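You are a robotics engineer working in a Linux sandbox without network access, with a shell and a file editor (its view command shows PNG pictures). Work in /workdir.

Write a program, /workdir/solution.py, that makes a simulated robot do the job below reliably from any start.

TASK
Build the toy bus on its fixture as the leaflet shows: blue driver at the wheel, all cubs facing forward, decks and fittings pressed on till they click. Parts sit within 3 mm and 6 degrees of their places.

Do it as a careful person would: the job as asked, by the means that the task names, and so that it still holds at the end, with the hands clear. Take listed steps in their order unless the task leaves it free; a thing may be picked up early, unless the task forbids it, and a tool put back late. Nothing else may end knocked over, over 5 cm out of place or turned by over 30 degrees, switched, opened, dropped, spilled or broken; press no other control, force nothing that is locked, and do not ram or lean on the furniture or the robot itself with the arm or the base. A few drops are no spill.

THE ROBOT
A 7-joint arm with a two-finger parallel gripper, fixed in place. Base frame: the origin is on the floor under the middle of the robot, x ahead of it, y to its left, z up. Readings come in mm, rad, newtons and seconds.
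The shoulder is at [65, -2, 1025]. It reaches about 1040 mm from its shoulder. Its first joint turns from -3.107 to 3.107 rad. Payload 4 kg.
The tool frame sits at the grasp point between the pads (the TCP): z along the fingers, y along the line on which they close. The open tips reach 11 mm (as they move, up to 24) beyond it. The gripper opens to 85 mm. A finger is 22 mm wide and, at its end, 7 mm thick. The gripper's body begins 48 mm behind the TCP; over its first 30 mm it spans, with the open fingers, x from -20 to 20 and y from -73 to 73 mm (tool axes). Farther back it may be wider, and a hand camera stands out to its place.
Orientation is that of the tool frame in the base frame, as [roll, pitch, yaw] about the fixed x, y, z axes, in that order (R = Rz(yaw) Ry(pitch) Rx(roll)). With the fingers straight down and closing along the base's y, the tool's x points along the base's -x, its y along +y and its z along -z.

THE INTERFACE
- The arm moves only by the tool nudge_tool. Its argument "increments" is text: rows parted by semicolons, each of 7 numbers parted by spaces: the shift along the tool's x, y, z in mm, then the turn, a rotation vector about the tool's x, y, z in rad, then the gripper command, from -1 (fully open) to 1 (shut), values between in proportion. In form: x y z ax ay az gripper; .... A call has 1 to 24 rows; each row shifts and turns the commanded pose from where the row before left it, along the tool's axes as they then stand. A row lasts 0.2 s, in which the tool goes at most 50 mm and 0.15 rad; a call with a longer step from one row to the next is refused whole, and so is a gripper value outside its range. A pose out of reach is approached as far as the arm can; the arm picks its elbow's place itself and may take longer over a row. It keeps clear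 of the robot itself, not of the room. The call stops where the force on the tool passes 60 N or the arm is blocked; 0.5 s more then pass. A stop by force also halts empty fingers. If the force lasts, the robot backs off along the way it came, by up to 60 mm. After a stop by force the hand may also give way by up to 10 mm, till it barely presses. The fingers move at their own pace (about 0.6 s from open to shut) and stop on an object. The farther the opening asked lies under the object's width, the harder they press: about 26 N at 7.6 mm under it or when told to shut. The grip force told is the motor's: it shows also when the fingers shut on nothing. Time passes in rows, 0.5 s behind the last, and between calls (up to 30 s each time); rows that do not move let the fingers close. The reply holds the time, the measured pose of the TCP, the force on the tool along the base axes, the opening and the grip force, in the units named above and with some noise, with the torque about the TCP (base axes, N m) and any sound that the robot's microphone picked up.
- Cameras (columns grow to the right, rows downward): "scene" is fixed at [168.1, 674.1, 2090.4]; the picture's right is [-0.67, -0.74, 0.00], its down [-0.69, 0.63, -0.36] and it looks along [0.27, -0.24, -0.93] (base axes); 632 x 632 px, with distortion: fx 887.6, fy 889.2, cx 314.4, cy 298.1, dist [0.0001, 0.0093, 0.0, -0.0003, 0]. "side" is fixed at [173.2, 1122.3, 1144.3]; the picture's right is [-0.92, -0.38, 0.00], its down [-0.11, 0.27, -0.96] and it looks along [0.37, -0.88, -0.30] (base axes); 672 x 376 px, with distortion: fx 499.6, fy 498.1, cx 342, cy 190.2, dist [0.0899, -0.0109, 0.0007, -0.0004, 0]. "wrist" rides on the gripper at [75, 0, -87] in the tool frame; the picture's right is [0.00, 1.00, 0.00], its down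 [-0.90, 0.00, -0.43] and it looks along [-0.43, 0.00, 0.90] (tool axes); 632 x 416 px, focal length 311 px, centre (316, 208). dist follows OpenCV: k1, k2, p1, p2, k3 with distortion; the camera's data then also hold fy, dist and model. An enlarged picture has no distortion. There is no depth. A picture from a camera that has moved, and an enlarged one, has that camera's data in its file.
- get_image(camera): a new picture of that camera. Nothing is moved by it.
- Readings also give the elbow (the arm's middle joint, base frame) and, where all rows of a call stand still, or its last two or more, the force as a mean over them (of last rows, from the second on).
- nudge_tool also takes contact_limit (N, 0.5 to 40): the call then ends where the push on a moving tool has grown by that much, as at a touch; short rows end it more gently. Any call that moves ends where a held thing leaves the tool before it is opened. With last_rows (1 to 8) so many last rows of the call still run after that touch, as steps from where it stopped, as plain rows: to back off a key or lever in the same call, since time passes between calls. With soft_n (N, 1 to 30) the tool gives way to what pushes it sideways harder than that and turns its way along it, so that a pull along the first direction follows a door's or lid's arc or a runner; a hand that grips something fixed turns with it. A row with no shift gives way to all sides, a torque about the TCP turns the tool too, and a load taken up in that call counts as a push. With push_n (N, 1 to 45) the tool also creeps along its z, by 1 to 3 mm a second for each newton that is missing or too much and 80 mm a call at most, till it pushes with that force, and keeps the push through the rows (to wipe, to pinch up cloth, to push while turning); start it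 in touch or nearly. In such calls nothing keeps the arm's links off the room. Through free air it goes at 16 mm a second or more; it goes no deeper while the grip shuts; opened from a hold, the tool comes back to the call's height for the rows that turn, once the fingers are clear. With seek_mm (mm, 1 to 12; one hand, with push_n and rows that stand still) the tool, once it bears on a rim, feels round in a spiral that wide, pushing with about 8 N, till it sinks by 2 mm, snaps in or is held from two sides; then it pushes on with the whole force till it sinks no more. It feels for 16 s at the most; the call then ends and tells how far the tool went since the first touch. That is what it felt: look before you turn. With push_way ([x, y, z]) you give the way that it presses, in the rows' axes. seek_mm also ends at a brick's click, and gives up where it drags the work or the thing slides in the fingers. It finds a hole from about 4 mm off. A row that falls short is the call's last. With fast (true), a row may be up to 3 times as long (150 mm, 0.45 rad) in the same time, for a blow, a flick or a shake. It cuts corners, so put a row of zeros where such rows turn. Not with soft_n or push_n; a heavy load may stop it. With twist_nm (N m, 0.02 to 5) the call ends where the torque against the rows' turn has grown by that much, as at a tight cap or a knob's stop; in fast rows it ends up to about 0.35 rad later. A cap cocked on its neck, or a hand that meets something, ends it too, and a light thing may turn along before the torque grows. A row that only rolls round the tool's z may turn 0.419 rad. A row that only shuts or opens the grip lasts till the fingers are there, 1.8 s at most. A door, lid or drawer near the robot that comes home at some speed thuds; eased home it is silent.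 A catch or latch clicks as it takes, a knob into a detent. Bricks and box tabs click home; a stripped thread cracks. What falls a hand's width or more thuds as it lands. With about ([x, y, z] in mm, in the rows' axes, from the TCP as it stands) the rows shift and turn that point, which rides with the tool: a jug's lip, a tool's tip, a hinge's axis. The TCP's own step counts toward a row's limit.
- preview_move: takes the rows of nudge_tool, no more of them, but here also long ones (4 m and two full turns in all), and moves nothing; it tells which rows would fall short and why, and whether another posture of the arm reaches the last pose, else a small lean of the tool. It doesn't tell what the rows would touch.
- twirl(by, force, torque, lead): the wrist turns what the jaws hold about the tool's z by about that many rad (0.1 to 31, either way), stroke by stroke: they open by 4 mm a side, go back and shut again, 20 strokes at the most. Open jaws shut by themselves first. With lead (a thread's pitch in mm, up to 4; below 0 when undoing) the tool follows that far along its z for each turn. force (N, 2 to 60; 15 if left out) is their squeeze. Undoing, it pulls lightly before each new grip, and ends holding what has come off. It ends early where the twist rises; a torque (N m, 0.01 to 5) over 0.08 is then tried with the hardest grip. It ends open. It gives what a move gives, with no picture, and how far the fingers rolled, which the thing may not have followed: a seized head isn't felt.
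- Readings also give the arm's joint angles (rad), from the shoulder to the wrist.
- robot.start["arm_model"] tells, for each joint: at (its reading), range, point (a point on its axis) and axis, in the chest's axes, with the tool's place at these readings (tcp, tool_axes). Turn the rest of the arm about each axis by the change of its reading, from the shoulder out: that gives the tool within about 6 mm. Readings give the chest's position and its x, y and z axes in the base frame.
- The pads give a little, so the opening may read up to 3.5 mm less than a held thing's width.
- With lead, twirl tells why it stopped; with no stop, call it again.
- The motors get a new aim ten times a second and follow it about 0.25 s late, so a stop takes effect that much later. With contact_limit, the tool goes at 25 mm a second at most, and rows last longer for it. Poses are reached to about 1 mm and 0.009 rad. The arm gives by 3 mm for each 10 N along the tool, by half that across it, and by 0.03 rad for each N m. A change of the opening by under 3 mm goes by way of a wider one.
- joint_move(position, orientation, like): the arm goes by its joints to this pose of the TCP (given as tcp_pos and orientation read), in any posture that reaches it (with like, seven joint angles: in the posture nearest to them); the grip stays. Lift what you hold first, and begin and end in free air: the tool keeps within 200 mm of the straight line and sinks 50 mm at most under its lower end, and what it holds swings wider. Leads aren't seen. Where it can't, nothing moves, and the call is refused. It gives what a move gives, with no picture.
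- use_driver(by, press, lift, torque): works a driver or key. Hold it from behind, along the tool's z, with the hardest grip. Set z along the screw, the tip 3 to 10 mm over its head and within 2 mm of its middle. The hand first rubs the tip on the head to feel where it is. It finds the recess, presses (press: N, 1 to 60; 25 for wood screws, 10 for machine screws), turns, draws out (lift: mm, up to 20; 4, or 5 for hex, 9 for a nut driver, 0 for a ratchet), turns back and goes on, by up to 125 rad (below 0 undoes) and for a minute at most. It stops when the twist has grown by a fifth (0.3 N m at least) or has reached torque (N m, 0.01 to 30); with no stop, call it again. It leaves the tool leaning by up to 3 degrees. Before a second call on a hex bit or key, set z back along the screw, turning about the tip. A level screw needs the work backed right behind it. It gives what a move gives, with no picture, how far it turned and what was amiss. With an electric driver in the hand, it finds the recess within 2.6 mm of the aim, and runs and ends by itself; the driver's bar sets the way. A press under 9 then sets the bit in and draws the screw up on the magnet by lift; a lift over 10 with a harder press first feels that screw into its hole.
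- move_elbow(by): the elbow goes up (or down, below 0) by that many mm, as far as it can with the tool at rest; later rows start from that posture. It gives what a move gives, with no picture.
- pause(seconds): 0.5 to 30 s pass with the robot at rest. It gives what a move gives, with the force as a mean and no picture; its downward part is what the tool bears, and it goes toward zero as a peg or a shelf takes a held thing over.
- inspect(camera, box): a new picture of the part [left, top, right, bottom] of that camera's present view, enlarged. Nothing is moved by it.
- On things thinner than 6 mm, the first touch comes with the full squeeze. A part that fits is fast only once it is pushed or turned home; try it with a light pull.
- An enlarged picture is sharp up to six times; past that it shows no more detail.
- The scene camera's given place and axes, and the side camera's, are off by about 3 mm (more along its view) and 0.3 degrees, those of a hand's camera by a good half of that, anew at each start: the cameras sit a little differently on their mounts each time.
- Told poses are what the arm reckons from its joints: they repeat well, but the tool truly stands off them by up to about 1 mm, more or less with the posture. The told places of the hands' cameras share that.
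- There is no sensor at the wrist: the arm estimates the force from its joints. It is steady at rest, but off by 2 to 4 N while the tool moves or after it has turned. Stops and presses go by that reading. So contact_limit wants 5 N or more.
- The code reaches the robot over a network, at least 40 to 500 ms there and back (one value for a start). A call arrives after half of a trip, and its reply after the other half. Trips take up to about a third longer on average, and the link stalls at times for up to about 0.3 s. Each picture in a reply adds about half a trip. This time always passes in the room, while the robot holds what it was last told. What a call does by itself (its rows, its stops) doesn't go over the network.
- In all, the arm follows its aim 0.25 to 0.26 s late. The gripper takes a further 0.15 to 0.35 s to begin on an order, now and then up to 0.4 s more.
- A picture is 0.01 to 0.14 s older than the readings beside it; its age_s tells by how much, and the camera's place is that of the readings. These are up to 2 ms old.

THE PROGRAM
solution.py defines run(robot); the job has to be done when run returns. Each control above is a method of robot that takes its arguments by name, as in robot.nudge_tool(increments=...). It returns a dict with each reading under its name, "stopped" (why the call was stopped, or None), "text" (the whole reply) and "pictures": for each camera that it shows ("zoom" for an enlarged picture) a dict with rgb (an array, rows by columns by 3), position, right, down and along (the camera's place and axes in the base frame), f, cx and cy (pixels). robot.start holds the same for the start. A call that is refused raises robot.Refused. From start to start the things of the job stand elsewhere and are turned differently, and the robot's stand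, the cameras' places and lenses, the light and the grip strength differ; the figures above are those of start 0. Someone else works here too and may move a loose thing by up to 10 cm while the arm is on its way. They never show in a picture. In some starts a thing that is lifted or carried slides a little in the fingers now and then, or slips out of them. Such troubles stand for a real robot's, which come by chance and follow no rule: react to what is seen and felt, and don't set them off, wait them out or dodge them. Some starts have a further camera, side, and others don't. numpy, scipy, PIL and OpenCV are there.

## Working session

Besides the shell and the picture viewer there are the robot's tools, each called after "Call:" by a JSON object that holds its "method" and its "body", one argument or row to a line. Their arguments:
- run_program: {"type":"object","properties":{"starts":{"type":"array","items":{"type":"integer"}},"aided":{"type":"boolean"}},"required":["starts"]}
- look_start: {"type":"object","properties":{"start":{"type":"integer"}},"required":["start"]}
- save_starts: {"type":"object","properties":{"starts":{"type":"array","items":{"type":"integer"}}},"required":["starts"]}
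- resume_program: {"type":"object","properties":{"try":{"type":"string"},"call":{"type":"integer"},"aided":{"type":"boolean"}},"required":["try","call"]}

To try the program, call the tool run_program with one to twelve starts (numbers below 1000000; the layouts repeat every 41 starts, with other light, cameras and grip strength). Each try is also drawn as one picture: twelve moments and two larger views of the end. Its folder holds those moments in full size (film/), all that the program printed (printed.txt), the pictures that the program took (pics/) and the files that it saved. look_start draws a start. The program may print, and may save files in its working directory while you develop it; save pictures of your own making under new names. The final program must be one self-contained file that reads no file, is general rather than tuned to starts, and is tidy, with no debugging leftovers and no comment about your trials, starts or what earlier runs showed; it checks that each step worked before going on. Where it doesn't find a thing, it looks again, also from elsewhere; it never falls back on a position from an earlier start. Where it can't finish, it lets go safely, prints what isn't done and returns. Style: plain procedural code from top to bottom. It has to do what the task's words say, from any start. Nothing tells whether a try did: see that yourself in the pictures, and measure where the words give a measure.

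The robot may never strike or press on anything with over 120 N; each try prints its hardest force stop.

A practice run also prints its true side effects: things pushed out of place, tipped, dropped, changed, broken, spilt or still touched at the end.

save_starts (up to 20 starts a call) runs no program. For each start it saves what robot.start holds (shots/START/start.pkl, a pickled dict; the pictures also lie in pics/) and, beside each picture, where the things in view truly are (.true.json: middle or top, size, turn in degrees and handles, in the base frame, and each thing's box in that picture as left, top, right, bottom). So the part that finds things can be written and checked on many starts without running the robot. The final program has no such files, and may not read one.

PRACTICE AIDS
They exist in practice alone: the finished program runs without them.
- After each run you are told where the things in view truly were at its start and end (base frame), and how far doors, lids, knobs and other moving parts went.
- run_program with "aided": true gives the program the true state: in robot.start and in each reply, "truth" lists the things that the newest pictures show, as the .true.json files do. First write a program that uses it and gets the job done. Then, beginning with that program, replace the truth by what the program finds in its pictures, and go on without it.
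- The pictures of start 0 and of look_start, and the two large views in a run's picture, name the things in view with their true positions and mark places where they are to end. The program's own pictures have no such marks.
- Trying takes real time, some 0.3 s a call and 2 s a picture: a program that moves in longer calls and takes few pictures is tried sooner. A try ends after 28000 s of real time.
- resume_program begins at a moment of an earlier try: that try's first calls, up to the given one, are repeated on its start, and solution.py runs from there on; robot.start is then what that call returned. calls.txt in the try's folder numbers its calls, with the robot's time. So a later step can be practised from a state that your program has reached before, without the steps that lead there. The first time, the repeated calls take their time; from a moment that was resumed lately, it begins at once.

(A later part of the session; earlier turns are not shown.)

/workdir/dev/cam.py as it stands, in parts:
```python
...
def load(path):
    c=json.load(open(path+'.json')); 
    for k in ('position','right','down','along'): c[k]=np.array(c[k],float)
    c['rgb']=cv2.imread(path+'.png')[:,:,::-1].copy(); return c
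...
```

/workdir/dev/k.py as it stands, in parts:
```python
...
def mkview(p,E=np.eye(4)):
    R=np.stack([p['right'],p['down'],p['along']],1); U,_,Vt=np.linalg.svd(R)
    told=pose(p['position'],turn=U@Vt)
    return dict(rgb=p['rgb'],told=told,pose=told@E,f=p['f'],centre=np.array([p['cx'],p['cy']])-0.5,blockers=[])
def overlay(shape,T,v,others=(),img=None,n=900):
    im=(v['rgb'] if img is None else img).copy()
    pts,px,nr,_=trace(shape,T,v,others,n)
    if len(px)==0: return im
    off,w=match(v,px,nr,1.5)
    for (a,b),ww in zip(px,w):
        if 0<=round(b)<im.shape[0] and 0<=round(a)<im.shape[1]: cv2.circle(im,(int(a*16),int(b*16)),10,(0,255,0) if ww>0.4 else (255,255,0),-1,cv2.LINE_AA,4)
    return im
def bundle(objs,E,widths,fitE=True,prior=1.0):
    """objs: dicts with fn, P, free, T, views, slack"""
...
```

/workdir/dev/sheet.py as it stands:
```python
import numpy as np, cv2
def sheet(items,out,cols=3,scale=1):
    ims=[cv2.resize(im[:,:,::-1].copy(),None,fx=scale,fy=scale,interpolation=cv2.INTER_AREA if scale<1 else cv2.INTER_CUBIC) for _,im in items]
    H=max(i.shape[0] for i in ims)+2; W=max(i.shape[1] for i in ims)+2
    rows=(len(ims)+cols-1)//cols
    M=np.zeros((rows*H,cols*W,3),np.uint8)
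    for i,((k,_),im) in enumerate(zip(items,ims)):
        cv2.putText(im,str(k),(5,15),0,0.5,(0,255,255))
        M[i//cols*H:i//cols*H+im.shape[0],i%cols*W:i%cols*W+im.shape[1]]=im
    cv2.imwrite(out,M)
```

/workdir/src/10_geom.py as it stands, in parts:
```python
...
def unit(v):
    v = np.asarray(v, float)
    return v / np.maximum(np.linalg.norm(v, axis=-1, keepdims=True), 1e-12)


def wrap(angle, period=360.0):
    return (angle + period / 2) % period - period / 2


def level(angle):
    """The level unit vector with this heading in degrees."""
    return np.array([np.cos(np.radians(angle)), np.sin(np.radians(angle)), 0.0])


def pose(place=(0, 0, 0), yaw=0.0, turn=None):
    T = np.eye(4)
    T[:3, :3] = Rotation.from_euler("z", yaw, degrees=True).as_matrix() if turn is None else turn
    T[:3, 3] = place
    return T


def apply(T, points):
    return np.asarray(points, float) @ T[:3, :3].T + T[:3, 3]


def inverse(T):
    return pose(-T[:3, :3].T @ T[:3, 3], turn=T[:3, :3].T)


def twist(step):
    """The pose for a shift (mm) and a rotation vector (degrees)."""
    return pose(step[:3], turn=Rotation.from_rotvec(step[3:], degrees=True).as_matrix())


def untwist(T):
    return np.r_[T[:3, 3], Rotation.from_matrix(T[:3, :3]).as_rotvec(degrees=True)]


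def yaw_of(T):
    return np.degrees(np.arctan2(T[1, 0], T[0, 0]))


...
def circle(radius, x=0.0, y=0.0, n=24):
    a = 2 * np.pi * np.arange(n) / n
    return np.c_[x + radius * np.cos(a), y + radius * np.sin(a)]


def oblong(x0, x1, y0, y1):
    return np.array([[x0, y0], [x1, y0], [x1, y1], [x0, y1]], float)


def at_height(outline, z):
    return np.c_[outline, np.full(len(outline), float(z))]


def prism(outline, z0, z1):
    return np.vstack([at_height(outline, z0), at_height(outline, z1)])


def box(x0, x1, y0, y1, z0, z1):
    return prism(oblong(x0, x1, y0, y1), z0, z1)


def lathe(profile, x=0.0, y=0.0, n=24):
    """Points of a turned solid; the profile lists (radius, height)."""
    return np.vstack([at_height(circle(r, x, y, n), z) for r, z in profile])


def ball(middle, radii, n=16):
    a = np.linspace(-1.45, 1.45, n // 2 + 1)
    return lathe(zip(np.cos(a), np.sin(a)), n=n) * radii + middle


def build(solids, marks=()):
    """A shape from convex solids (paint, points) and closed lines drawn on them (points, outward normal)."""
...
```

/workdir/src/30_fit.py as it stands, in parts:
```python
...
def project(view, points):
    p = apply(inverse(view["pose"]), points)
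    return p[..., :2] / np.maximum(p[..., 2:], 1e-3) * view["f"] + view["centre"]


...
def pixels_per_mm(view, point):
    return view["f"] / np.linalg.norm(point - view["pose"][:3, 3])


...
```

View /workdir/dev/m1.png

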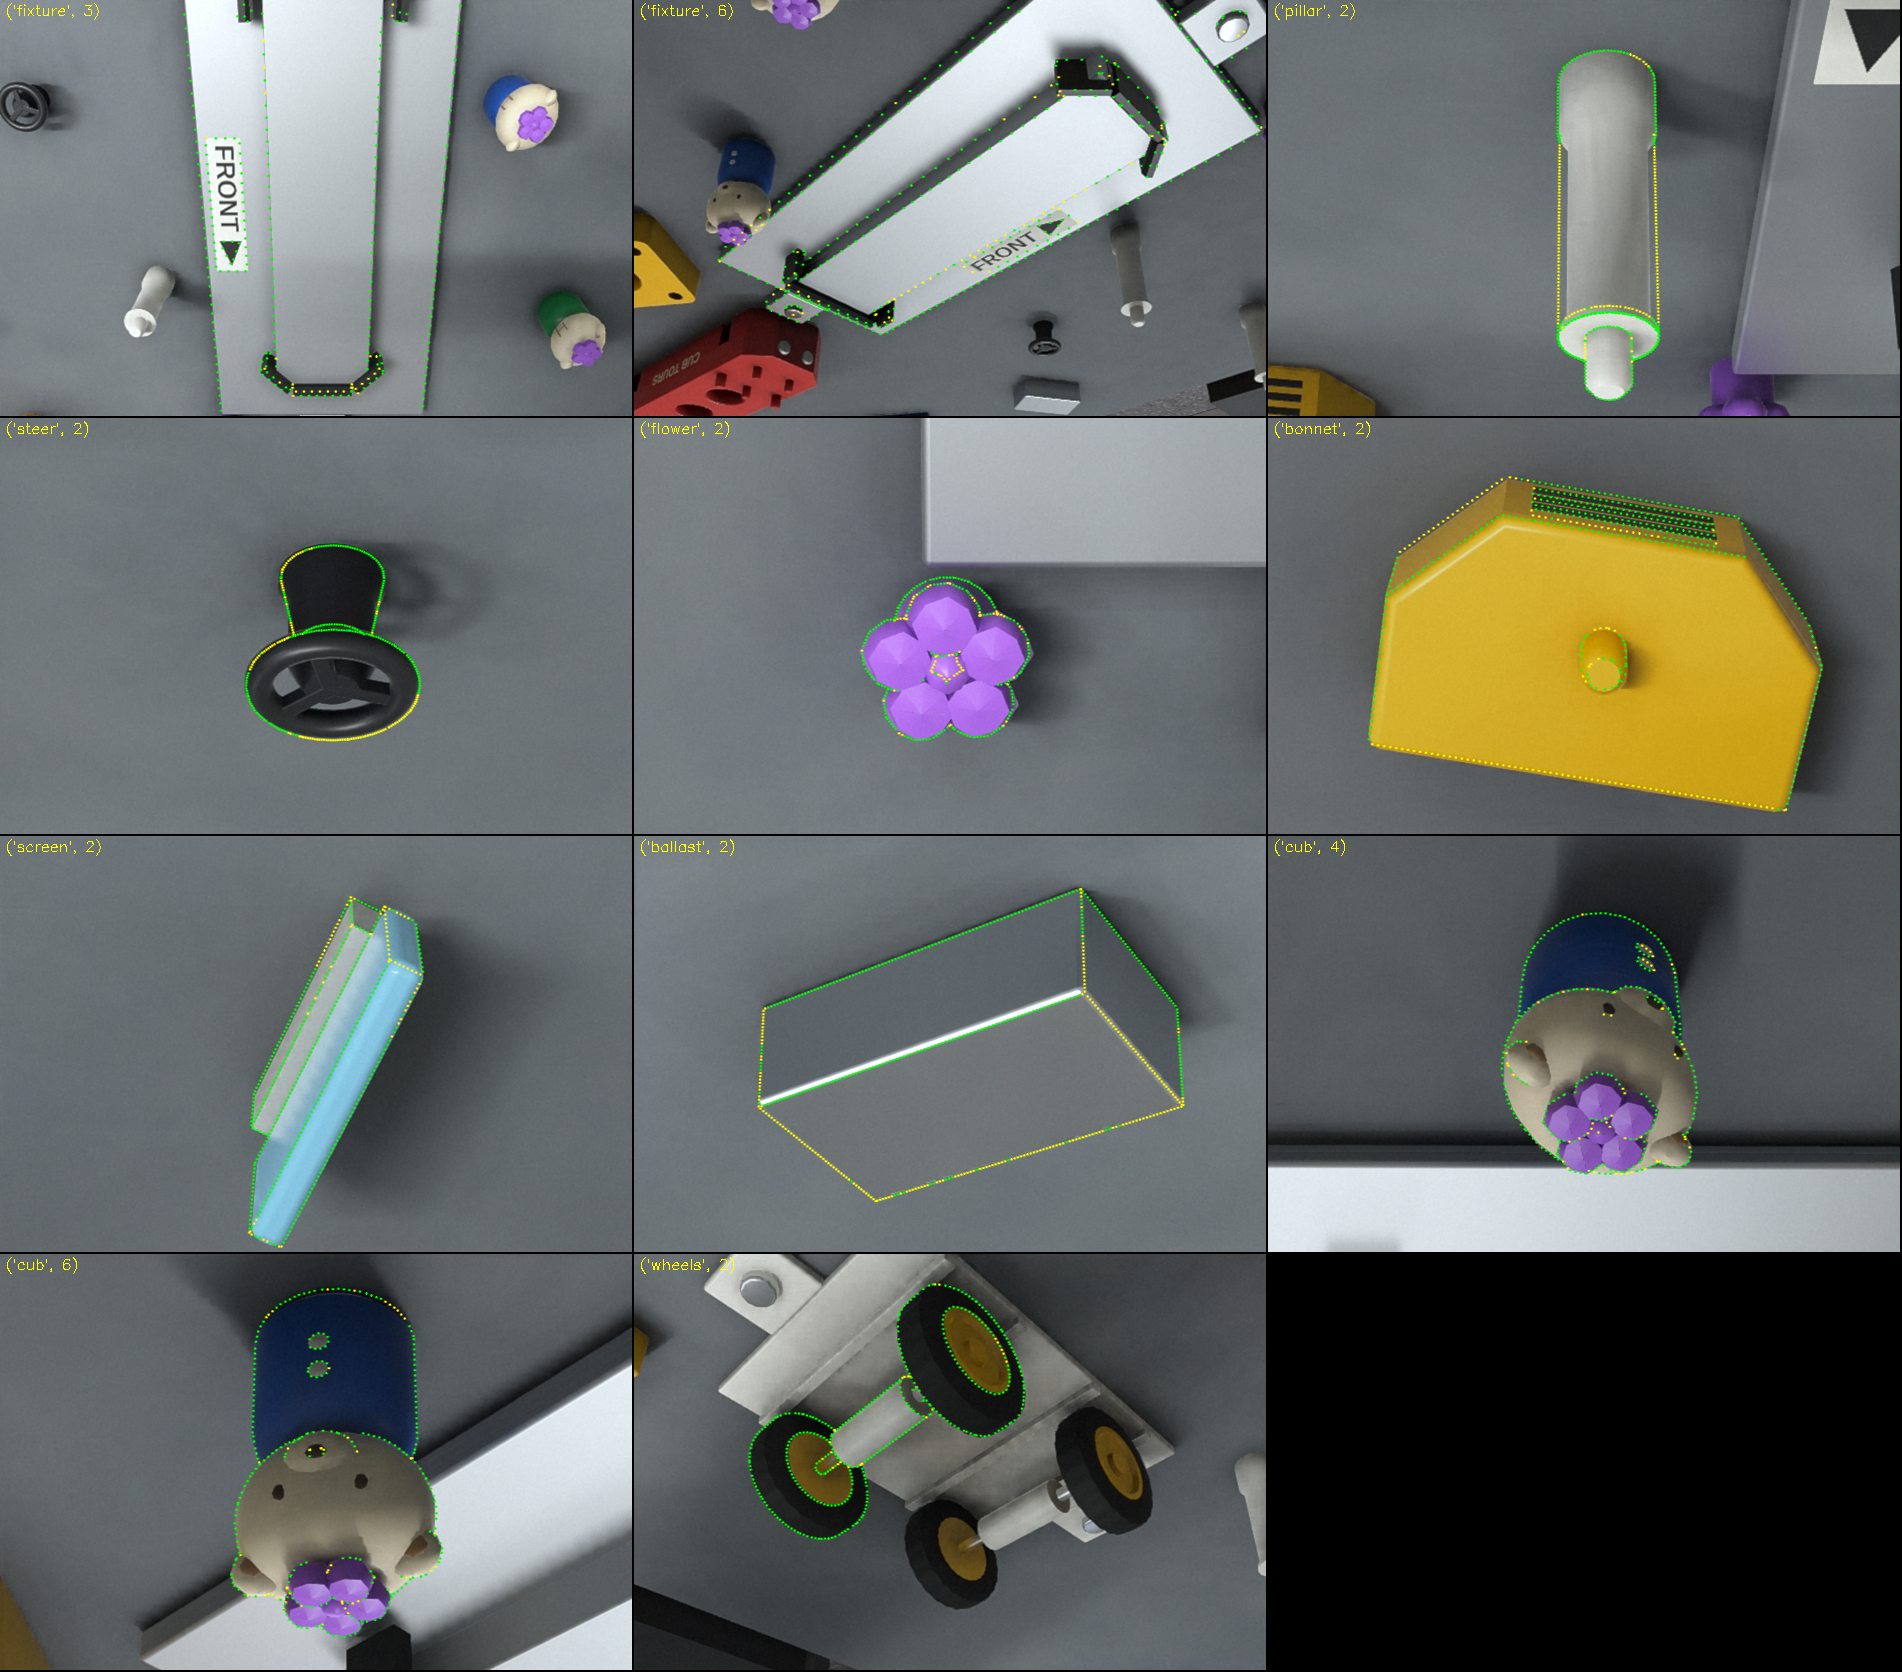

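```bash
cd /workdir; cat >> dev/models.py <<'E'
def cub(P):
    g=P.get; a=np.linspace(0,np.pi/2,5); H=np.array([g('hx'),g('hy'),g('hh')]); C=np.array([0,0,g('hz')])
    S=[('shirt',lathe([(g('r')-1,0),(g('r'),1)]+list(zip(g('r')-g('s')+g('s')*np.cos(a),g('h')-g('s')+g('s')*np.sin(a))))),
       ('cream',ball(C,H,24)),('cream',ball((g('nx'),0,g('nz')),(g('na'),g('nb'),g('nc')),12))]
    M=[(np.array([[g('r'),y,z] for y,z in circle(g('br'),0,g(k),8)]),(1,0,0)) for k in ('b0','b1')]
    for s in (-1,1):
        S.append(('cream',ball((g('ex'),s*g('ey'),g('ez')),(g('ea'),g('eb'),g('eb')),12)))
        yz=circle(1,n=8)*[g('ia'),g('ib')]+[s*g('iy'),g('iz')]
        x=(H[0]+0.15)*np.sqrt(1-(((yz-C[1:])/H[1:])**2).sum(1)); pts=np.c_[x,yz]
        M.append((pts,(pts.mean(0)-C)/H**2))
    yz=circle(1,n=8)*[g('ta'),g('tb')]+[0,g('tz')]
    M.append((np.c_[g('tx')-0.5*(yz[:,1]-g('tz')),yz],(1,0,0.5)))
    for k in range(5): S.append(('purple',ball(level(36+72*k)*g('R')+[0,0,g('fz')],(g('fr'),g('fr'),g('fh')),8)))
    return S,M
def steer(P):
    g=P.get; a=np.linspace(-np.pi/2,np.pi/2,7)
    S=[('black',lathe([(g('r0'),0),(g('r0'),g('z0')),(g('r1'),g('z1'))])),('black',lathe([(g('r1'),g('z1')-1),(g('r1'),g('z2'))])),
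       ('black',lathe(zip(g('R')+g('r')*np.cos(a),g('z')+g('r')*np.sin(a)),n=32))]
    return S,[]
E
cat > dev/f3.py <<'E'
exec(open('/workdir/dev/k.py').read()); exec(open('/workdir/dev/models.py').read())
G=pickle.load(open('/workdir/dev/geo10.pkl','rb'))
E,F=pickle.load(open('/workdir/dev/fit2.pkl','rb'))
F['pillar'][0].update(r1=5.5,z0=9,z1=10.5,z2=40.5,r0=7)
F['steer'][0].update(r0=5.8,z0=2,z1=4,r1=4.9)
P=F['cub'][0]; [P.pop(k) for k in ('fa','fx','ix')]; P.update(ia=0.9,ib=1.1,iz=31.8,iy=4.5,ta=1.3,tb=0.9,tz=27.2,tx=11.8)
F['lower'][0].update(prt=2,pch=1,pr=2.9)
objs=[]
for n,(P,T) in F.items():
    key={'fixture':'fix'}.get(n,n)
    objs.append(dict(name=n,fn=globals()[n],P=P,free=list(P),T=T,views=[mkview(G[k],E) for k in G if k[0]==key],slack=[3,3,0.0 if n not in ('chassis','lower','upper') else 1,0,0,0 if n in ('pillar','steer') else 3]))
E=bundle(objs,E,[.5,.4,.4,.3,.3,.3,.2,.2,.2,.2,.2],True,0.3)
F.update({o['name']:(o['P'],o['T']) for o in objs})
pickle.dump((E,F),open('/workdir/dev/fit3.pkl','wb'))
sheet([((o['name'],i),overlay(o['shape'],o['T'],o['views'][i],n=500)) for o in objs for i in {'steer':(1,),'cub':(6,),'pillar':(1,)}.get(o['name'],())],'/workdir/dev/m1.png')
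E
python3 dev/f3.py
```

```text
Traceback (most recent call last):
  File "/workdir/dev/f3.py", line 12, in <module>
    E=bundle(objs,E,[.5,.4,.4,.3,.3,.3,.2,.2,.2,.2,.2],True,0.3)
  File "<string>", line 29, in bundle
  File "<string>", line 8, in chassis
TypeError: bad operand type for unary -: 'NoneType'
```

View /workdir/dev/m1.png

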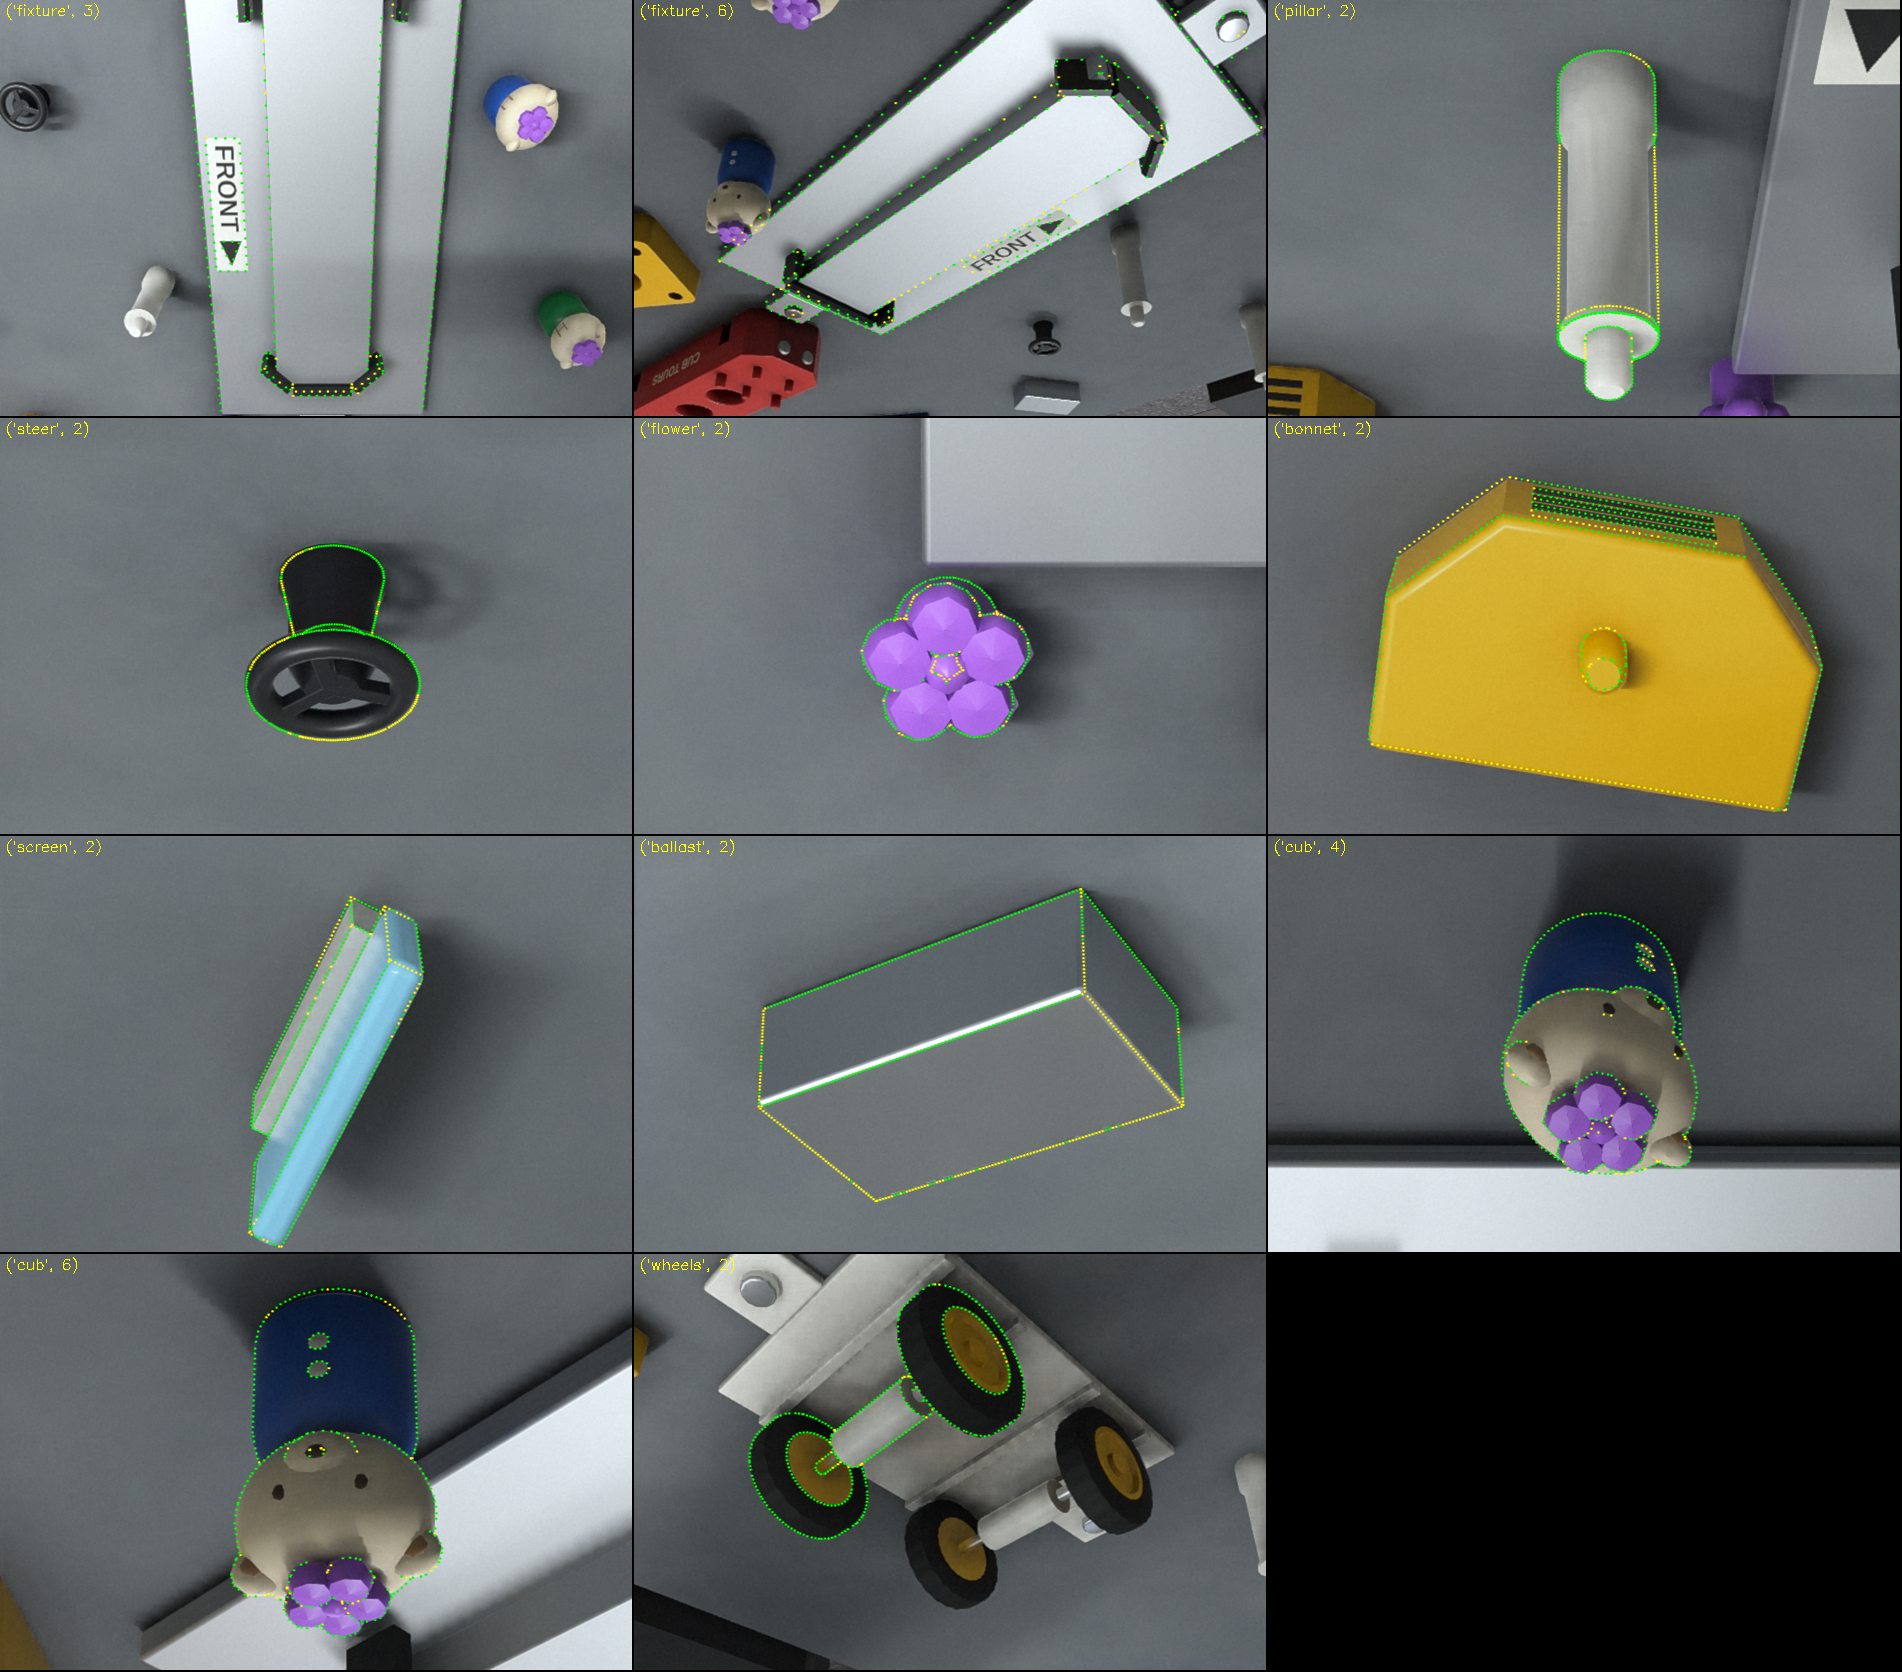

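```bash
cd /workdir; sed -i "s/^objs=\[\]/F['chassis'][0].update(px=72,px2=74)\nobjs=[]/" dev/f3.py; python3 dev/f3.py
```

```text
chassis [316.26 460.36 741.37] 57.52 [0.76 0.66 0.73 0.71 0.79 0.67 0.63 0.66] L=85.00 w=25.94 c=12.01 h=7.40 px=71.15 pr=2.90 pz=18.47 prt=1.90 pch=0.89 bx=20.46 bx2=22.98 by=12.54 by2=14.96 bz=11.37 ax=52.07 f0=2.44 f1=5.82 f2=4.31 fz=20.41 fz2=17.74 fy0=17.06 fy1=21.98 fs=12.18 px2=74.20
lower [444.05 413.48 741.12] -94.28 [0.69 0.67 0.69 0.77 0.82 0.65 0.68 0.7 ] L=85.00 w=26.07 c=12.10 h=29.43 x0=-76.10 x1=44.13 py=18.99 pr=2.76 pz=37.84 prt=1.93 pch=-0.02 bx=67.19 by=11.01 bz=37.04 sx=41.11 sz=36.89 sr=2.30 srt=1.76 hr=12.38 h0=-51.93 h1=-17.05 h2=17.87
upper [559.   368.01 741.22] 54.01 [0.8  0.83 0.78 0.77 0.93 0.88 0.85 0.86] L=69.17 w=26.16 r=5.45 h=15.41 hr=12.08 h0=-39.05 h1=-6.03 h2=26.92 pr=3.37 x0=-60.16 x1=60.11 py=19.04 s0=42.37 s1=52.27 sy=14.19 tx=59.98 t0=4.67 t1=8.44
fixture [450.6  189.88 741.  ] -89.99 [0.8  0.6  0.68 0.8  0.66 0.82 0.62 0.77 0.84] L=111.65 w=51.80 h=5.72 bl=87.59 bw=21.83 bz=15.26 t=3.72 t1=1.27 wz=20.57 wz1=18.76 rx=85.61 rh=26.22 fx=85.63 fh=14.07 sx=-80.35 sy=26.55 sh=5.01 dx=79.46 dy=20.50 dh=8.32 tl=134.22 tw=11.91 tz=5.49 br=5.20 boz=6.32 box=124.42 lx=30.07 ly0=-48.13 ly1=-34.05 a0=15.77 a1=27.21 ay=-41.15 aw=4.49
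pillar [374.53 152.91 741.  ] -0.00 [0.51 0.58 0.75 0.53 0.66 0.59 0.51 0.56 0.5  0.7 ] r0=6.93 z0=8.81 r1=5.56 z1=10.51 z2=41.05 r2=6.61 z3=41.97 pr=3.06 pz=49.94 prt=2.03 pch=1.15
steer [333.11 234.08 741.  ] 0.00 [0.8  0.62 0.51 0.6  0.73 0.87 0.84 0.77 0.75] r0=6.01 z0=0.90 r1=4.75 z1=3.57 z2=11.00 R=7.91 r=1.63 z=14.18
flower [401.17  69.09 741.  ] 21.19 [0.6  0.52 0.69 0.63 0.66 0.49 0.52 0.68 0.65] r0=6.06 z0=10.29 R=5.30 z=11.73 r=4.06 rz=3.45
bonnet [305.23  58.78 741.  ] 79.90 [0.75 0.57 0.7  0.58 0.63 0.67 0.78] L=14.04 w=23.85 c=10.69 h=14.49 px=1.44 pr=2.42 pz=21.91 prt=1.78 gy=9.99 gz=7.65 gp=3.85 gh=1.14
screen [497.08 -16.   741.  ] 154.04 [0.62 0.63 0.68 0.64 0.67 0.67 0.76 0.6  0.67] a=4.03 b=13.04 z0=10.72 t=1.87 w=16.61 z1=11.49 h=30.19
ballast [262.79 286.8  741.  ] -149.15 [0.7  0.64 0.52 0.46 0.48 0.72 0.6  0.8  0.82] L=19.84 w=11.74 h=12.85
cub [526.44 233.19 741.  ] -33.24 [0.83 0.71 0.62 0.78 0.73 0.71 0.72 0.52 0.76] r=10.51 s=6.10 h=20.63 hz=28.40 hx=10.36 hy=12.41 hh=11.34 nx=9.18 nz=25.76 na=2.71 nb=4.45 nc=3.16 tx=11.56 tz=27.04 ta=1.21 tb=0.70 ex=-0.03 ey=9.51 ez=34.50 ea=2.02 eb=3.43 iy=4.86 iz=31.38 ia=0.65 ib=0.80 R=3.74 fz=39.66 fr=3.02 fh=2.56 br=1.38 b0=8.70 b1=13.25
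wheels [365.56 -13.91 744.  ] -89.95 [0.56 0.63 0.8  0.7  0.73 0.74 0.63 0.76] sr=6.07 sl=15.22 ar=1.94 y0=28.19 y1=37.89 R=19.91 c=1.67 hr=12.44
E [-1.182, -1.238, 2.383, 0.037, -0.277, -0.055]
```

```bash
cd /workdir; cat > src/00_head.py <<'E'
"""Builds the toy bus on its fixture, in the order of the leaflet.

Every part is known by its shape. The scene camera finds the parts, the hand camera measures them by
fitting their edges, and each is gripped, checked in the fingers, set in, pressed home and checked again.
Lengths are in mm and angles in degrees; a pose is a 4 x 4 matrix in the base frame.
"""
import cv2
import numpy as np
from scipy.spatial import ConvexHull
from scipy.spatial.transform import Rotation


E
cat > src/20_shapes.py <<'E'
# ---------------------------------------------------------------- the things (x forward, z up from the foot)

UP = (0, 0, 1)


def nosed(half_length, half_width, corner):
    x, y = half_length, half_width
    return np.array([[-x, -y], [x - corner, -y], [x, corner - y], [x, y - corner], [x - corner, y], [-x, y]])


def peg(x, y, radius, z0, z1):
    return lathe([(radius, z0), (radius, z1 - 1), (radius - 1, z1)], x, y, 12)


def flat(outline, z):
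    return at_height(outline, z), UP


def facing_front(outline, x):
    return np.c_[np.full(len(outline), float(x)), outline], (1, 0, 0)


def on_both_sides(outline, y):
    return [(np.insert(outline, 1, side * y, axis=1), (0, side, 0)) for side in (-1, 1)]


def fixture_shape():
    solids = [("steel", box(-111.7, 111.7, -51.8, 51.8, 0, 6)), ("steel", box(-87.5, 87.5, -21.8, 21.8, 6, 15.7))]
    walls = [(-85.6, 0, 180, 26.2), (85.6, 0, 0, 14.1)]
    for side in (-1, 1):
        walls += [(-80.3, side * 26.6, side * 90, 5), (79.5, side * 20.5, side * 45, 8.3)]
        solids += [("steel", box(side * 111.7, side * 134.2, -12, 12, 0, 5.8)),
                   ("steel", lathe([(5.1, 5.8), (5.1, 6.7)], side * 124.4, 0, 16))]
    for x, y, yaw, half in walls:
        section = [(0, 6), (3.8, 6), (3.8, 20.9), (1.3, 20.9), (0, 19.1)]
        solids.append(("black", apply(pose((x, y, 0), yaw), [[a, b, z] for a, z in section for b in (-half, half)])))
    arrow = np.array([[15.8, -45.6], [27.2, -41.1], [15.8, -36.6]])
    return build(solids, [flat(oblong(-30, 30, -48.1, -34.1), 6), flat(arrow, 6)])


def stand_shape():
    return build([("white", box(-62, 62, -42, 42, 0, 3)), ("white", box(-85, 85, -12, 12, 0, 3))])


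def chassis_shape():
    solids = [("blue", prism(nosed(85, 26, 12), 0.4, 8)), ("blue", peg(71, 0, 2.9, 8, 19)),
              ("blue", peg(-74, 0, 2.9, 8, 19))]
    prong = [(2.45, 8), (5.8, 8), (5.8, 21), (4.3, 21), (2.45, 18.3)]
    for s in (-1, 1):
        solids += [("blue", box(s * 20.5, s * 23, -12.5, 12.5, 8, 11.9)),
                   ("blue", box(-20.5, 20.5, s * 12.5, s * 15, 8, 11.9))]
        for t in (-1, 1):
            solids.append(("blue", box(s * 52 - 2.45, s * 52 + 2.45, t * 17, t * 22, 8, 12.8)))
            solids += [("blue", np.array([[s * 52 + u * a, t * y, z] for a, z in prong for y in (17, 22)]))
                       for u in (-1, 1)]
    return build(solids)


def wheel_set_shape():
    def turned(profile, n):
        return lathe(profile, n=n)[:, [0, 2, 1]] + [0, 0, 20]

    solids = [("white", turned([(6, -15.1), (6, 15.1)], 16)), ("steel", turned([(2, -28.2), (2, 28.2)], 10))]
    marks = []
    for s in (-1, 1):
        solids.append(("black", turned([(18.3, s * 28.2), (19.9, s * 29.8), (19.9, s * 36.2), (18.3, s * 37.9)], 32)))
        marks += [(turned([(12.45, s * 28.2)], 24), (0, -s, 0)), (turned([(12.45, s * 37.9)], 24), (0, s, 0))]
    return build(solids, marks)


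def lower_deck_shape():
    solids = [("red", prism(nosed(85, 26, 12), 0.3, 30)), ("red", peg(41, 0, 2.4, 30, 37.2))]
    for side in (-1, 1):
        solids += [("red", peg(x, side * 19, 2.9, 30, 38.2)) for x in (-76, 44)]
        solids.append(("red", peg(67, side * 11, 2.4, 30, 37.2)))
    return build(solids, [flat(circle(12.4, x, 0, 32), 30) for x in (-52, -17, 18)])


def upper_deck_shape():
    outline = np.vstack([circle(5.4, x, y, 16) for x in (-63.7, 63.7) for y in (-20.7, 20.7)])
    marks = [flat(circle(12.1, x, 0, 32), 16) for x in (-39, -6, 27)]
    marks += [flat(circle(3.4, x, y, 16), 16) for x in (-60, 60) for y in (-19, 19)]
    marks += [flat(oblong(42.3, 52.3, -14.2, 14.2), 16), *on_both_sides(oblong(-60, 60, 5.2, 9), 26.1)]
    return build([("yellow", prism(outline, 0.4, 16))], marks)


def bonnet_shape():
    grille = [facing_front(oblong(-10, 10, z - 1.15, z + 1.15), 14) for z in (4.1, 7.95, 11.8)]
    return build([("yellow", prism(nosed(14, 23.9, 10.7), 0.3, 14.8)), ("yellow", peg(1.4, 0, 2.45, 14.8, 22.2))],
                 grille)


def petals(spread, z, radius, thickness):
    return [("purple", ball(level(36 + 72 * k) * spread + [0, 0, z], (radius, radius, thickness), 10))
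            for k in range(5)]


def steering_wheel_shape():
    a = np.linspace(-np.pi / 2, np.pi / 2, 7)
    return build([("black", lathe([(6, 0), (6, 1.2), (4.8, 3.9)])), ("black", lathe([(4.8, 3), (4.8, 11.3)])),
                  ("black", lathe(zip(7.9 + 1.6 * np.cos(a), 14.4 + 1.6 * np.sin(a)), n=32))])


def pillar_shape():
    return build([("white", lathe([(6.9, 0), (6.9, 9), (5.55, 10.7)])), ("white", lathe([(5.55, 10), (5.55, 42)])),
                  ("white", lathe([(5.55, 41), (6.6, 41.8), (6.6, 42.1)])),
                  ("white", lathe([(3, 42), (3, 49), (2, 50.1)], n=16))])


def cub_shape(shirt):
    a = np.linspace(0, np.pi / 2, 5)
    middle, radii = np.array([0, 0, 28.7]), np.array([10.4, 12.4, 11.3])
    solids = [(shirt, lathe([(9.5, 0.3), (10.5, 1.3), *zip(4.4 + 6.1 * np.cos(a), 14.8 + 6.1 * np.sin(a))])),
              ("cream", ball(middle, radii, 20)), ("cream", ball((9.2, 0, 26.1), (2.7, 4.45, 3.2), 10)),
              *petals(3.75, 39.9, 3, 2.55)]
    marks = [facing_front(circle(1.35, 0, z, 8), 10.5) for z in (9, 13.5)]
    marks.append(facing_front(circle(1, n=8) * [1.2, 0.7] + [0, 27.3], 11.8))
    for side in (-1, 1):
        solids.append(("cream", ball((0, side * 9.5, 34.8), (2, 3.4, 3.4), 12)))
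        eye = circle(1, n=8) * [0.7, 0.85] + [side * 4.85, 31.7]
        eye = np.c_[10.55 * np.sqrt(1 - (((eye - middle[1:]) / radii[1:]) ** 2).sum(1)), eye]
        marks.append((eye, (eye.mean(0) - middle) / radii ** 2))
    return build(solids, marks)


SHAPES = {
    "fixture": fixture_shape(),
    "stand": stand_shape(),
    "chassis": chassis_shape(),
    "ballast": build([("steel", box(-19.9, 19.9, -11.8, 11.8, 0.2, 13))]),
    "wheel set": wheel_set_shape(),
    "lower deck": lower_deck_shape(),
    "steering wheel": steering_wheel_shape(),
    "blue cub": cub_shape("blue"),
    "green cub": cub_shape("green"),
    "orange cub": cub_shape("orange"),
    "bonnet": bonnet_shape(),
    "flower": build([("purple", lathe([(6.05, 0.2), (6.05, 10.6)])), *petals(5.3, 12, 4.05, 3.45)]),
    "pillar": pillar_shape(),
    "upper deck": upper_deck_shape(),
    "windscreen": build([("grey", box(-4, 4, -13, 13, 0.2, 11)), ("cyan", box(-1.85, 1.85, -16.6, 16.6, 11.7, 30.5))]),
}


E
cat > src/40_arm.py <<'E'
# ---------------------------------------------------------------- the arm and the hand camera

CAMERA = pose((75, 0, -87), turn=np.array([[0, 1, 0], [-0.9023, 0, -0.431], [-0.431, 0, 0.9023]]).T)
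STATE = {}


def aim(place, heading, lean=(0, 0, 0)):
    """The tool pointing down with its x (the camera's side) along the heading, leant by a rotation vector."""
    turn = Rotation.from_rotvec(lean, degrees=True) * Rotation.from_euler("xz", [180, heading], degrees=True)
    return pose(place, turn=turn.as_matrix())


def heading_and_lean(T):
    axis = np.cross([0, 0, -1], T[:3, 2])
    lean = unit(axis) * np.degrees(np.arctan2(np.linalg.norm(axis), -T[2, 2]))
    return yaw_of(Rotation.from_rotvec(-lean, degrees=True).as_matrix() @ T[:3, :3]), lean


def wrist_of(T):
    """The wrist's place as seen from the shoulder."""
    return T[:3, 3] - STATE["hand_length"] * T[:3, 2] - STATE["shoulder"]


def bearing(v):
    return np.degrees(np.arctan2(v[1], v[0]))


def roll_of(T):
    """About where the last joint stands for this tool pose."""
    return wrap(heading_and_lean(T)[0] - bearing(wrist_of(T)))


def note(reply):
    STATE["tool"] = pose(reply["tcp_pos"], turn=Rotation.from_euler("xyz", reply["orientation"]).as_matrix())
    STATE["reply"], STATE["width"] = reply, reply["gripper_width"]
    return reply


def send(steps, **options):
    """Runs rows of six numbers (mm and degrees in the tool's axes) with the present grip order."""
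    rows = [" ".join("%.5f" % v for v in [*s[:3], *np.radians(s[3:]), STATE["grip"]]) for s in steps]
    for first in range(0, len(rows), 24):
        reply = note(STATE["robot"].nudge_tool(increments="; ".join(rows[first:first + 24]), **options))
        if reply["stopped"]:
            break
    return reply


def steps_through(goals, stride):
    """Rows from the present pose through the goals, turning the way that the last joint allows."""
    steps, here = [], STATE["tool"]
    last_joint = np.degrees(STATE["reply"]["joint angles"][6])
    heading = bearing(wrist_of(here)) + last_joint + wrap(roll_of(here) - last_joint)
    for goal in goals:
        start, lean = here[:3, 3], heading_and_lean(here)[1]
        shift, tilt = goal[:3, 3] - start, heading_and_lean(goal)[1] - lean
        turn = bearing(wrist_of(goal)) + roll_of(goal) - heading
        n = int(max(np.linalg.norm(shift) / stride, np.hypot(turn, np.linalg.norm(tilt)) / 8)) + 1
        for t in np.arange(1, n + 1) / n:
            there = aim(start + t * shift, heading + t * turn, lean + t * tilt)
            steps.append(untwist(inverse(here) @ there))
            here = there
        heading += turn
    return steps


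def move(*goals, stride=45.0, **options):
    return send(steps_through(goals, stride) + [np.zeros(6)], **options)


def set_grip(width):
    STATE["grip"] = float(np.clip(1 - width / 42.5, -1, 1))
    return send([np.zeros(6)])


def tip_reach(width):
    """How far the fingertips stand beyond the TCP at this opening."""
    return np.sqrt(57.15 ** 2 - (width / 2 - 6) ** 2) - 32.9


def make_view(picture, mount=np.eye(4)):
    axes = np.stack([picture["right"], picture["down"], picture["along"]], 1)
    told = pose(picture["position"], turn=Rotation.from_matrix(axes).as_matrix())
    return dict(rgb=picture["rgb"], told=told, pose=told @ mount, f=picture["f"],
                centre=np.array([picture["cx"], picture["cy"]]) - 0.5, blockers=[])


def enlarge(camera, whole, points, margin, mount):
    """An enlarged picture of the part of a camera's whole view that holds these points."""
    size = np.array(whole["rgb"].shape[1::-1], float)
    pixels = project(whole, points)
    low, high = np.clip(pixels.min(0), 0, size), np.clip(pixels.max(0), 0, size)
    room = 2 * margin * pixels_per_mm(whole, points.mean(0))
    span = size * np.clip(((high - low + room) / size).max(), 1 / 6, 1)
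    corner = np.clip((low + high - span) / 2, 0, size - span)
    reply = STATE["robot"].inspect(camera=camera, box=[int(round(v)) for v in [*corner, *(corner + span)]])
    return make_view(reply["pictures"]["zoom"], mount)


def hand_view(points, margin=6.0):
    whole = dict(STATE["wrist"], pose=STATE["tool"] @ CAMERA @ STATE["mount"])
    view = enlarge("wrist", whole, np.atleast_2d(points), margin, STATE["mount"])
    view["tool"] = view["told"] @ inverse(CAMERA)
    return view


def begin(robot):
    model = robot.start["arm_model"]
    points = np.array(model["point"])
    STATE.clear()
    STATE.update(robot=robot, grip=-1.0, mount=np.eye(4), wrist=make_view(robot.start["pictures"]["wrist"]),
                 shoulder=points[1] + robot.start["chest position"],
                 hand_length=np.linalg.norm(model["tcp"] - points[5]))
    note(robot.start)


E
cat > dev/mk.sh <<'E'
#!/bin/bash
# usage: mk.sh extra.py  -> solution.py from src + extra
cd /workdir; cat src/*.py > solution.py; for f in "$@"; do cat $f >> solution.py; done; python3 -m py_compile solution.py
E
chmod +x dev/mk.sh; printf '\n\n' >> src/10_geom.py; printf '\n\n' >> src/30_fit.py
cat > dev/e1.py <<'E'
import pickle
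np.set_printoptions(precision=2,suppress=True,linewidth=160)
def run(robot):
    begin(robot); out={}
    STATE['mount']=twist(np.array([-1.182,-1.238,2.383,0.037,-0.277,-0.055]))
    def err(G,tag=''):
        T=STATE['tool']; print(tag,T[:3,3]-G[:3,3],Rotation.from_matrix(T[:3,:3]@G[:3,:3].T).as_rotvec(degrees=True),STATE['reply']['force'],STATE['reply']['stopped'])
    G=aim((450,190,900),90); move(G); err(G,'arrive')
    for i in range(2): send([np.zeros(6)]*2); err(G,'hold')
    for i in range(3): move(G); err(G,'fix')
    for z in (880,870,860,850):
        G=aim((450,190,z),90); move(G,stride=5); err(G,'down')
    for d in [(0.5,0),(1,0),(0.5,0),(0,0),(0,.5),(0,1),(0,.5),(0,0)]:
        G=aim((450+d[0],190+d[1],850),90); move(G); err(G,'step%s'%(d,))
    side=make_view(robot.start['pictures']['side']); c=side['pose'][:3,3]; print('side',c,side['pose'][:3,2])
    P=np.array([330,420,930.]); h=bearing(c-P)
    for hh in (h+180,h+90):
      move(aim(P,hh))
      for w in (85,55,25,0):
        set_grip(w); v=enlarge('side',side,np.array([P+[0,0,130],P-[0,0,30]]),5,np.eye(4)); v['tool']=STATE['tool']; v['w']=STATE['width']; out['g',hh-h,w]=v
        if hh==h+180:
            v=hand_view(apply(STATE['tool'],[[0,-w/2-10,20],[0,w/2+10,-20]]),12); v['w']=STATE['width']; out['f',w]=v
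    move(aim((400,300,850),0),aim((370,310,770),0))
    r=move(aim((370,310,755),0),stride=1,contact_limit=6); print(r['text']); print(robot.pause(seconds=0.5)['text'])
    move(aim((370,310,850),0))
    for n,xy,yaw,w,tip in [('bonnet',(305.2,58.8),79.9,48,6),('pillar',(374.5,152.9),90,12,33),('steering wheel',(333.1,234.1),90,19,9.5),('flower',(401.2,69.1),100,19,8),('lower deck',(444,413.5),85.7,52,12),('upper deck',(559,368),54,52,4),('blue cub',(526.4,233.2),-33.2,25,16)]:
        G=aim((*xy,740.7+tip+tip_reach(w)),yaw); U=pose((0,0,130))@G
        set_grip(w+14); move(U); move(pose((0,0,30))@G); move(G,stride=10); move(G)
        r=set_grip(0); print(n,r['gripper_width'],r['gripper_force'],r['force'])
        sh=SHAPES[n]; T=pose((*xy,740.7),yaw)
        out['h0',n]=hand_view(apply(T,sh['corners']))
        move(U); H=inverse(G)@T
        out['h1',n]=hand_view(apply(STATE['tool']@H,sh['corners']))
        if n!='blue cub':
          d=unit(c-P); d[2]=0; V=aim(P+[0,0,30],h-90,unit(np.cross([0,0,-1],d))*80)
          r=move(aim(P+[0,0,30],h-90),V); err(V,'show')
          v=enlarge('side',side,apply(STATE['tool']@H,sh['corners']),5,np.eye(4)); v['T']=STATE['tool']@H; out['u',n]=v
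          move(aim(P+[0,0,30],h-90),U)
        out['h2',n]=hand_view(apply(STATE['tool']@H,sh['corners']))
        move(pose((0,0,10))@G); move(G,stride=3); set_grip(w+14); move(U)
    pickle.dump(out,open('e1.pkl','wb'))
E
dev/mk.sh dev/e1.py; python3 -c "
import pickle; d=pickle.load(open('shots/10/start.pkl','rb'))['pictures']['side']; print(d['position'],d['along'],d['f'])"
```

```text
[-437.6 1071.6 1203.3] [ 0.6821 -0.6746 -0.282 ] 499.6
```

```bash
cd /workdir; sed -i 's/for hh in (h+180,h+90)/for hh in (h+180,h-90)/' dev/e1.py; dev/mk.sh dev/e1.py
```

```text
(no output)
```

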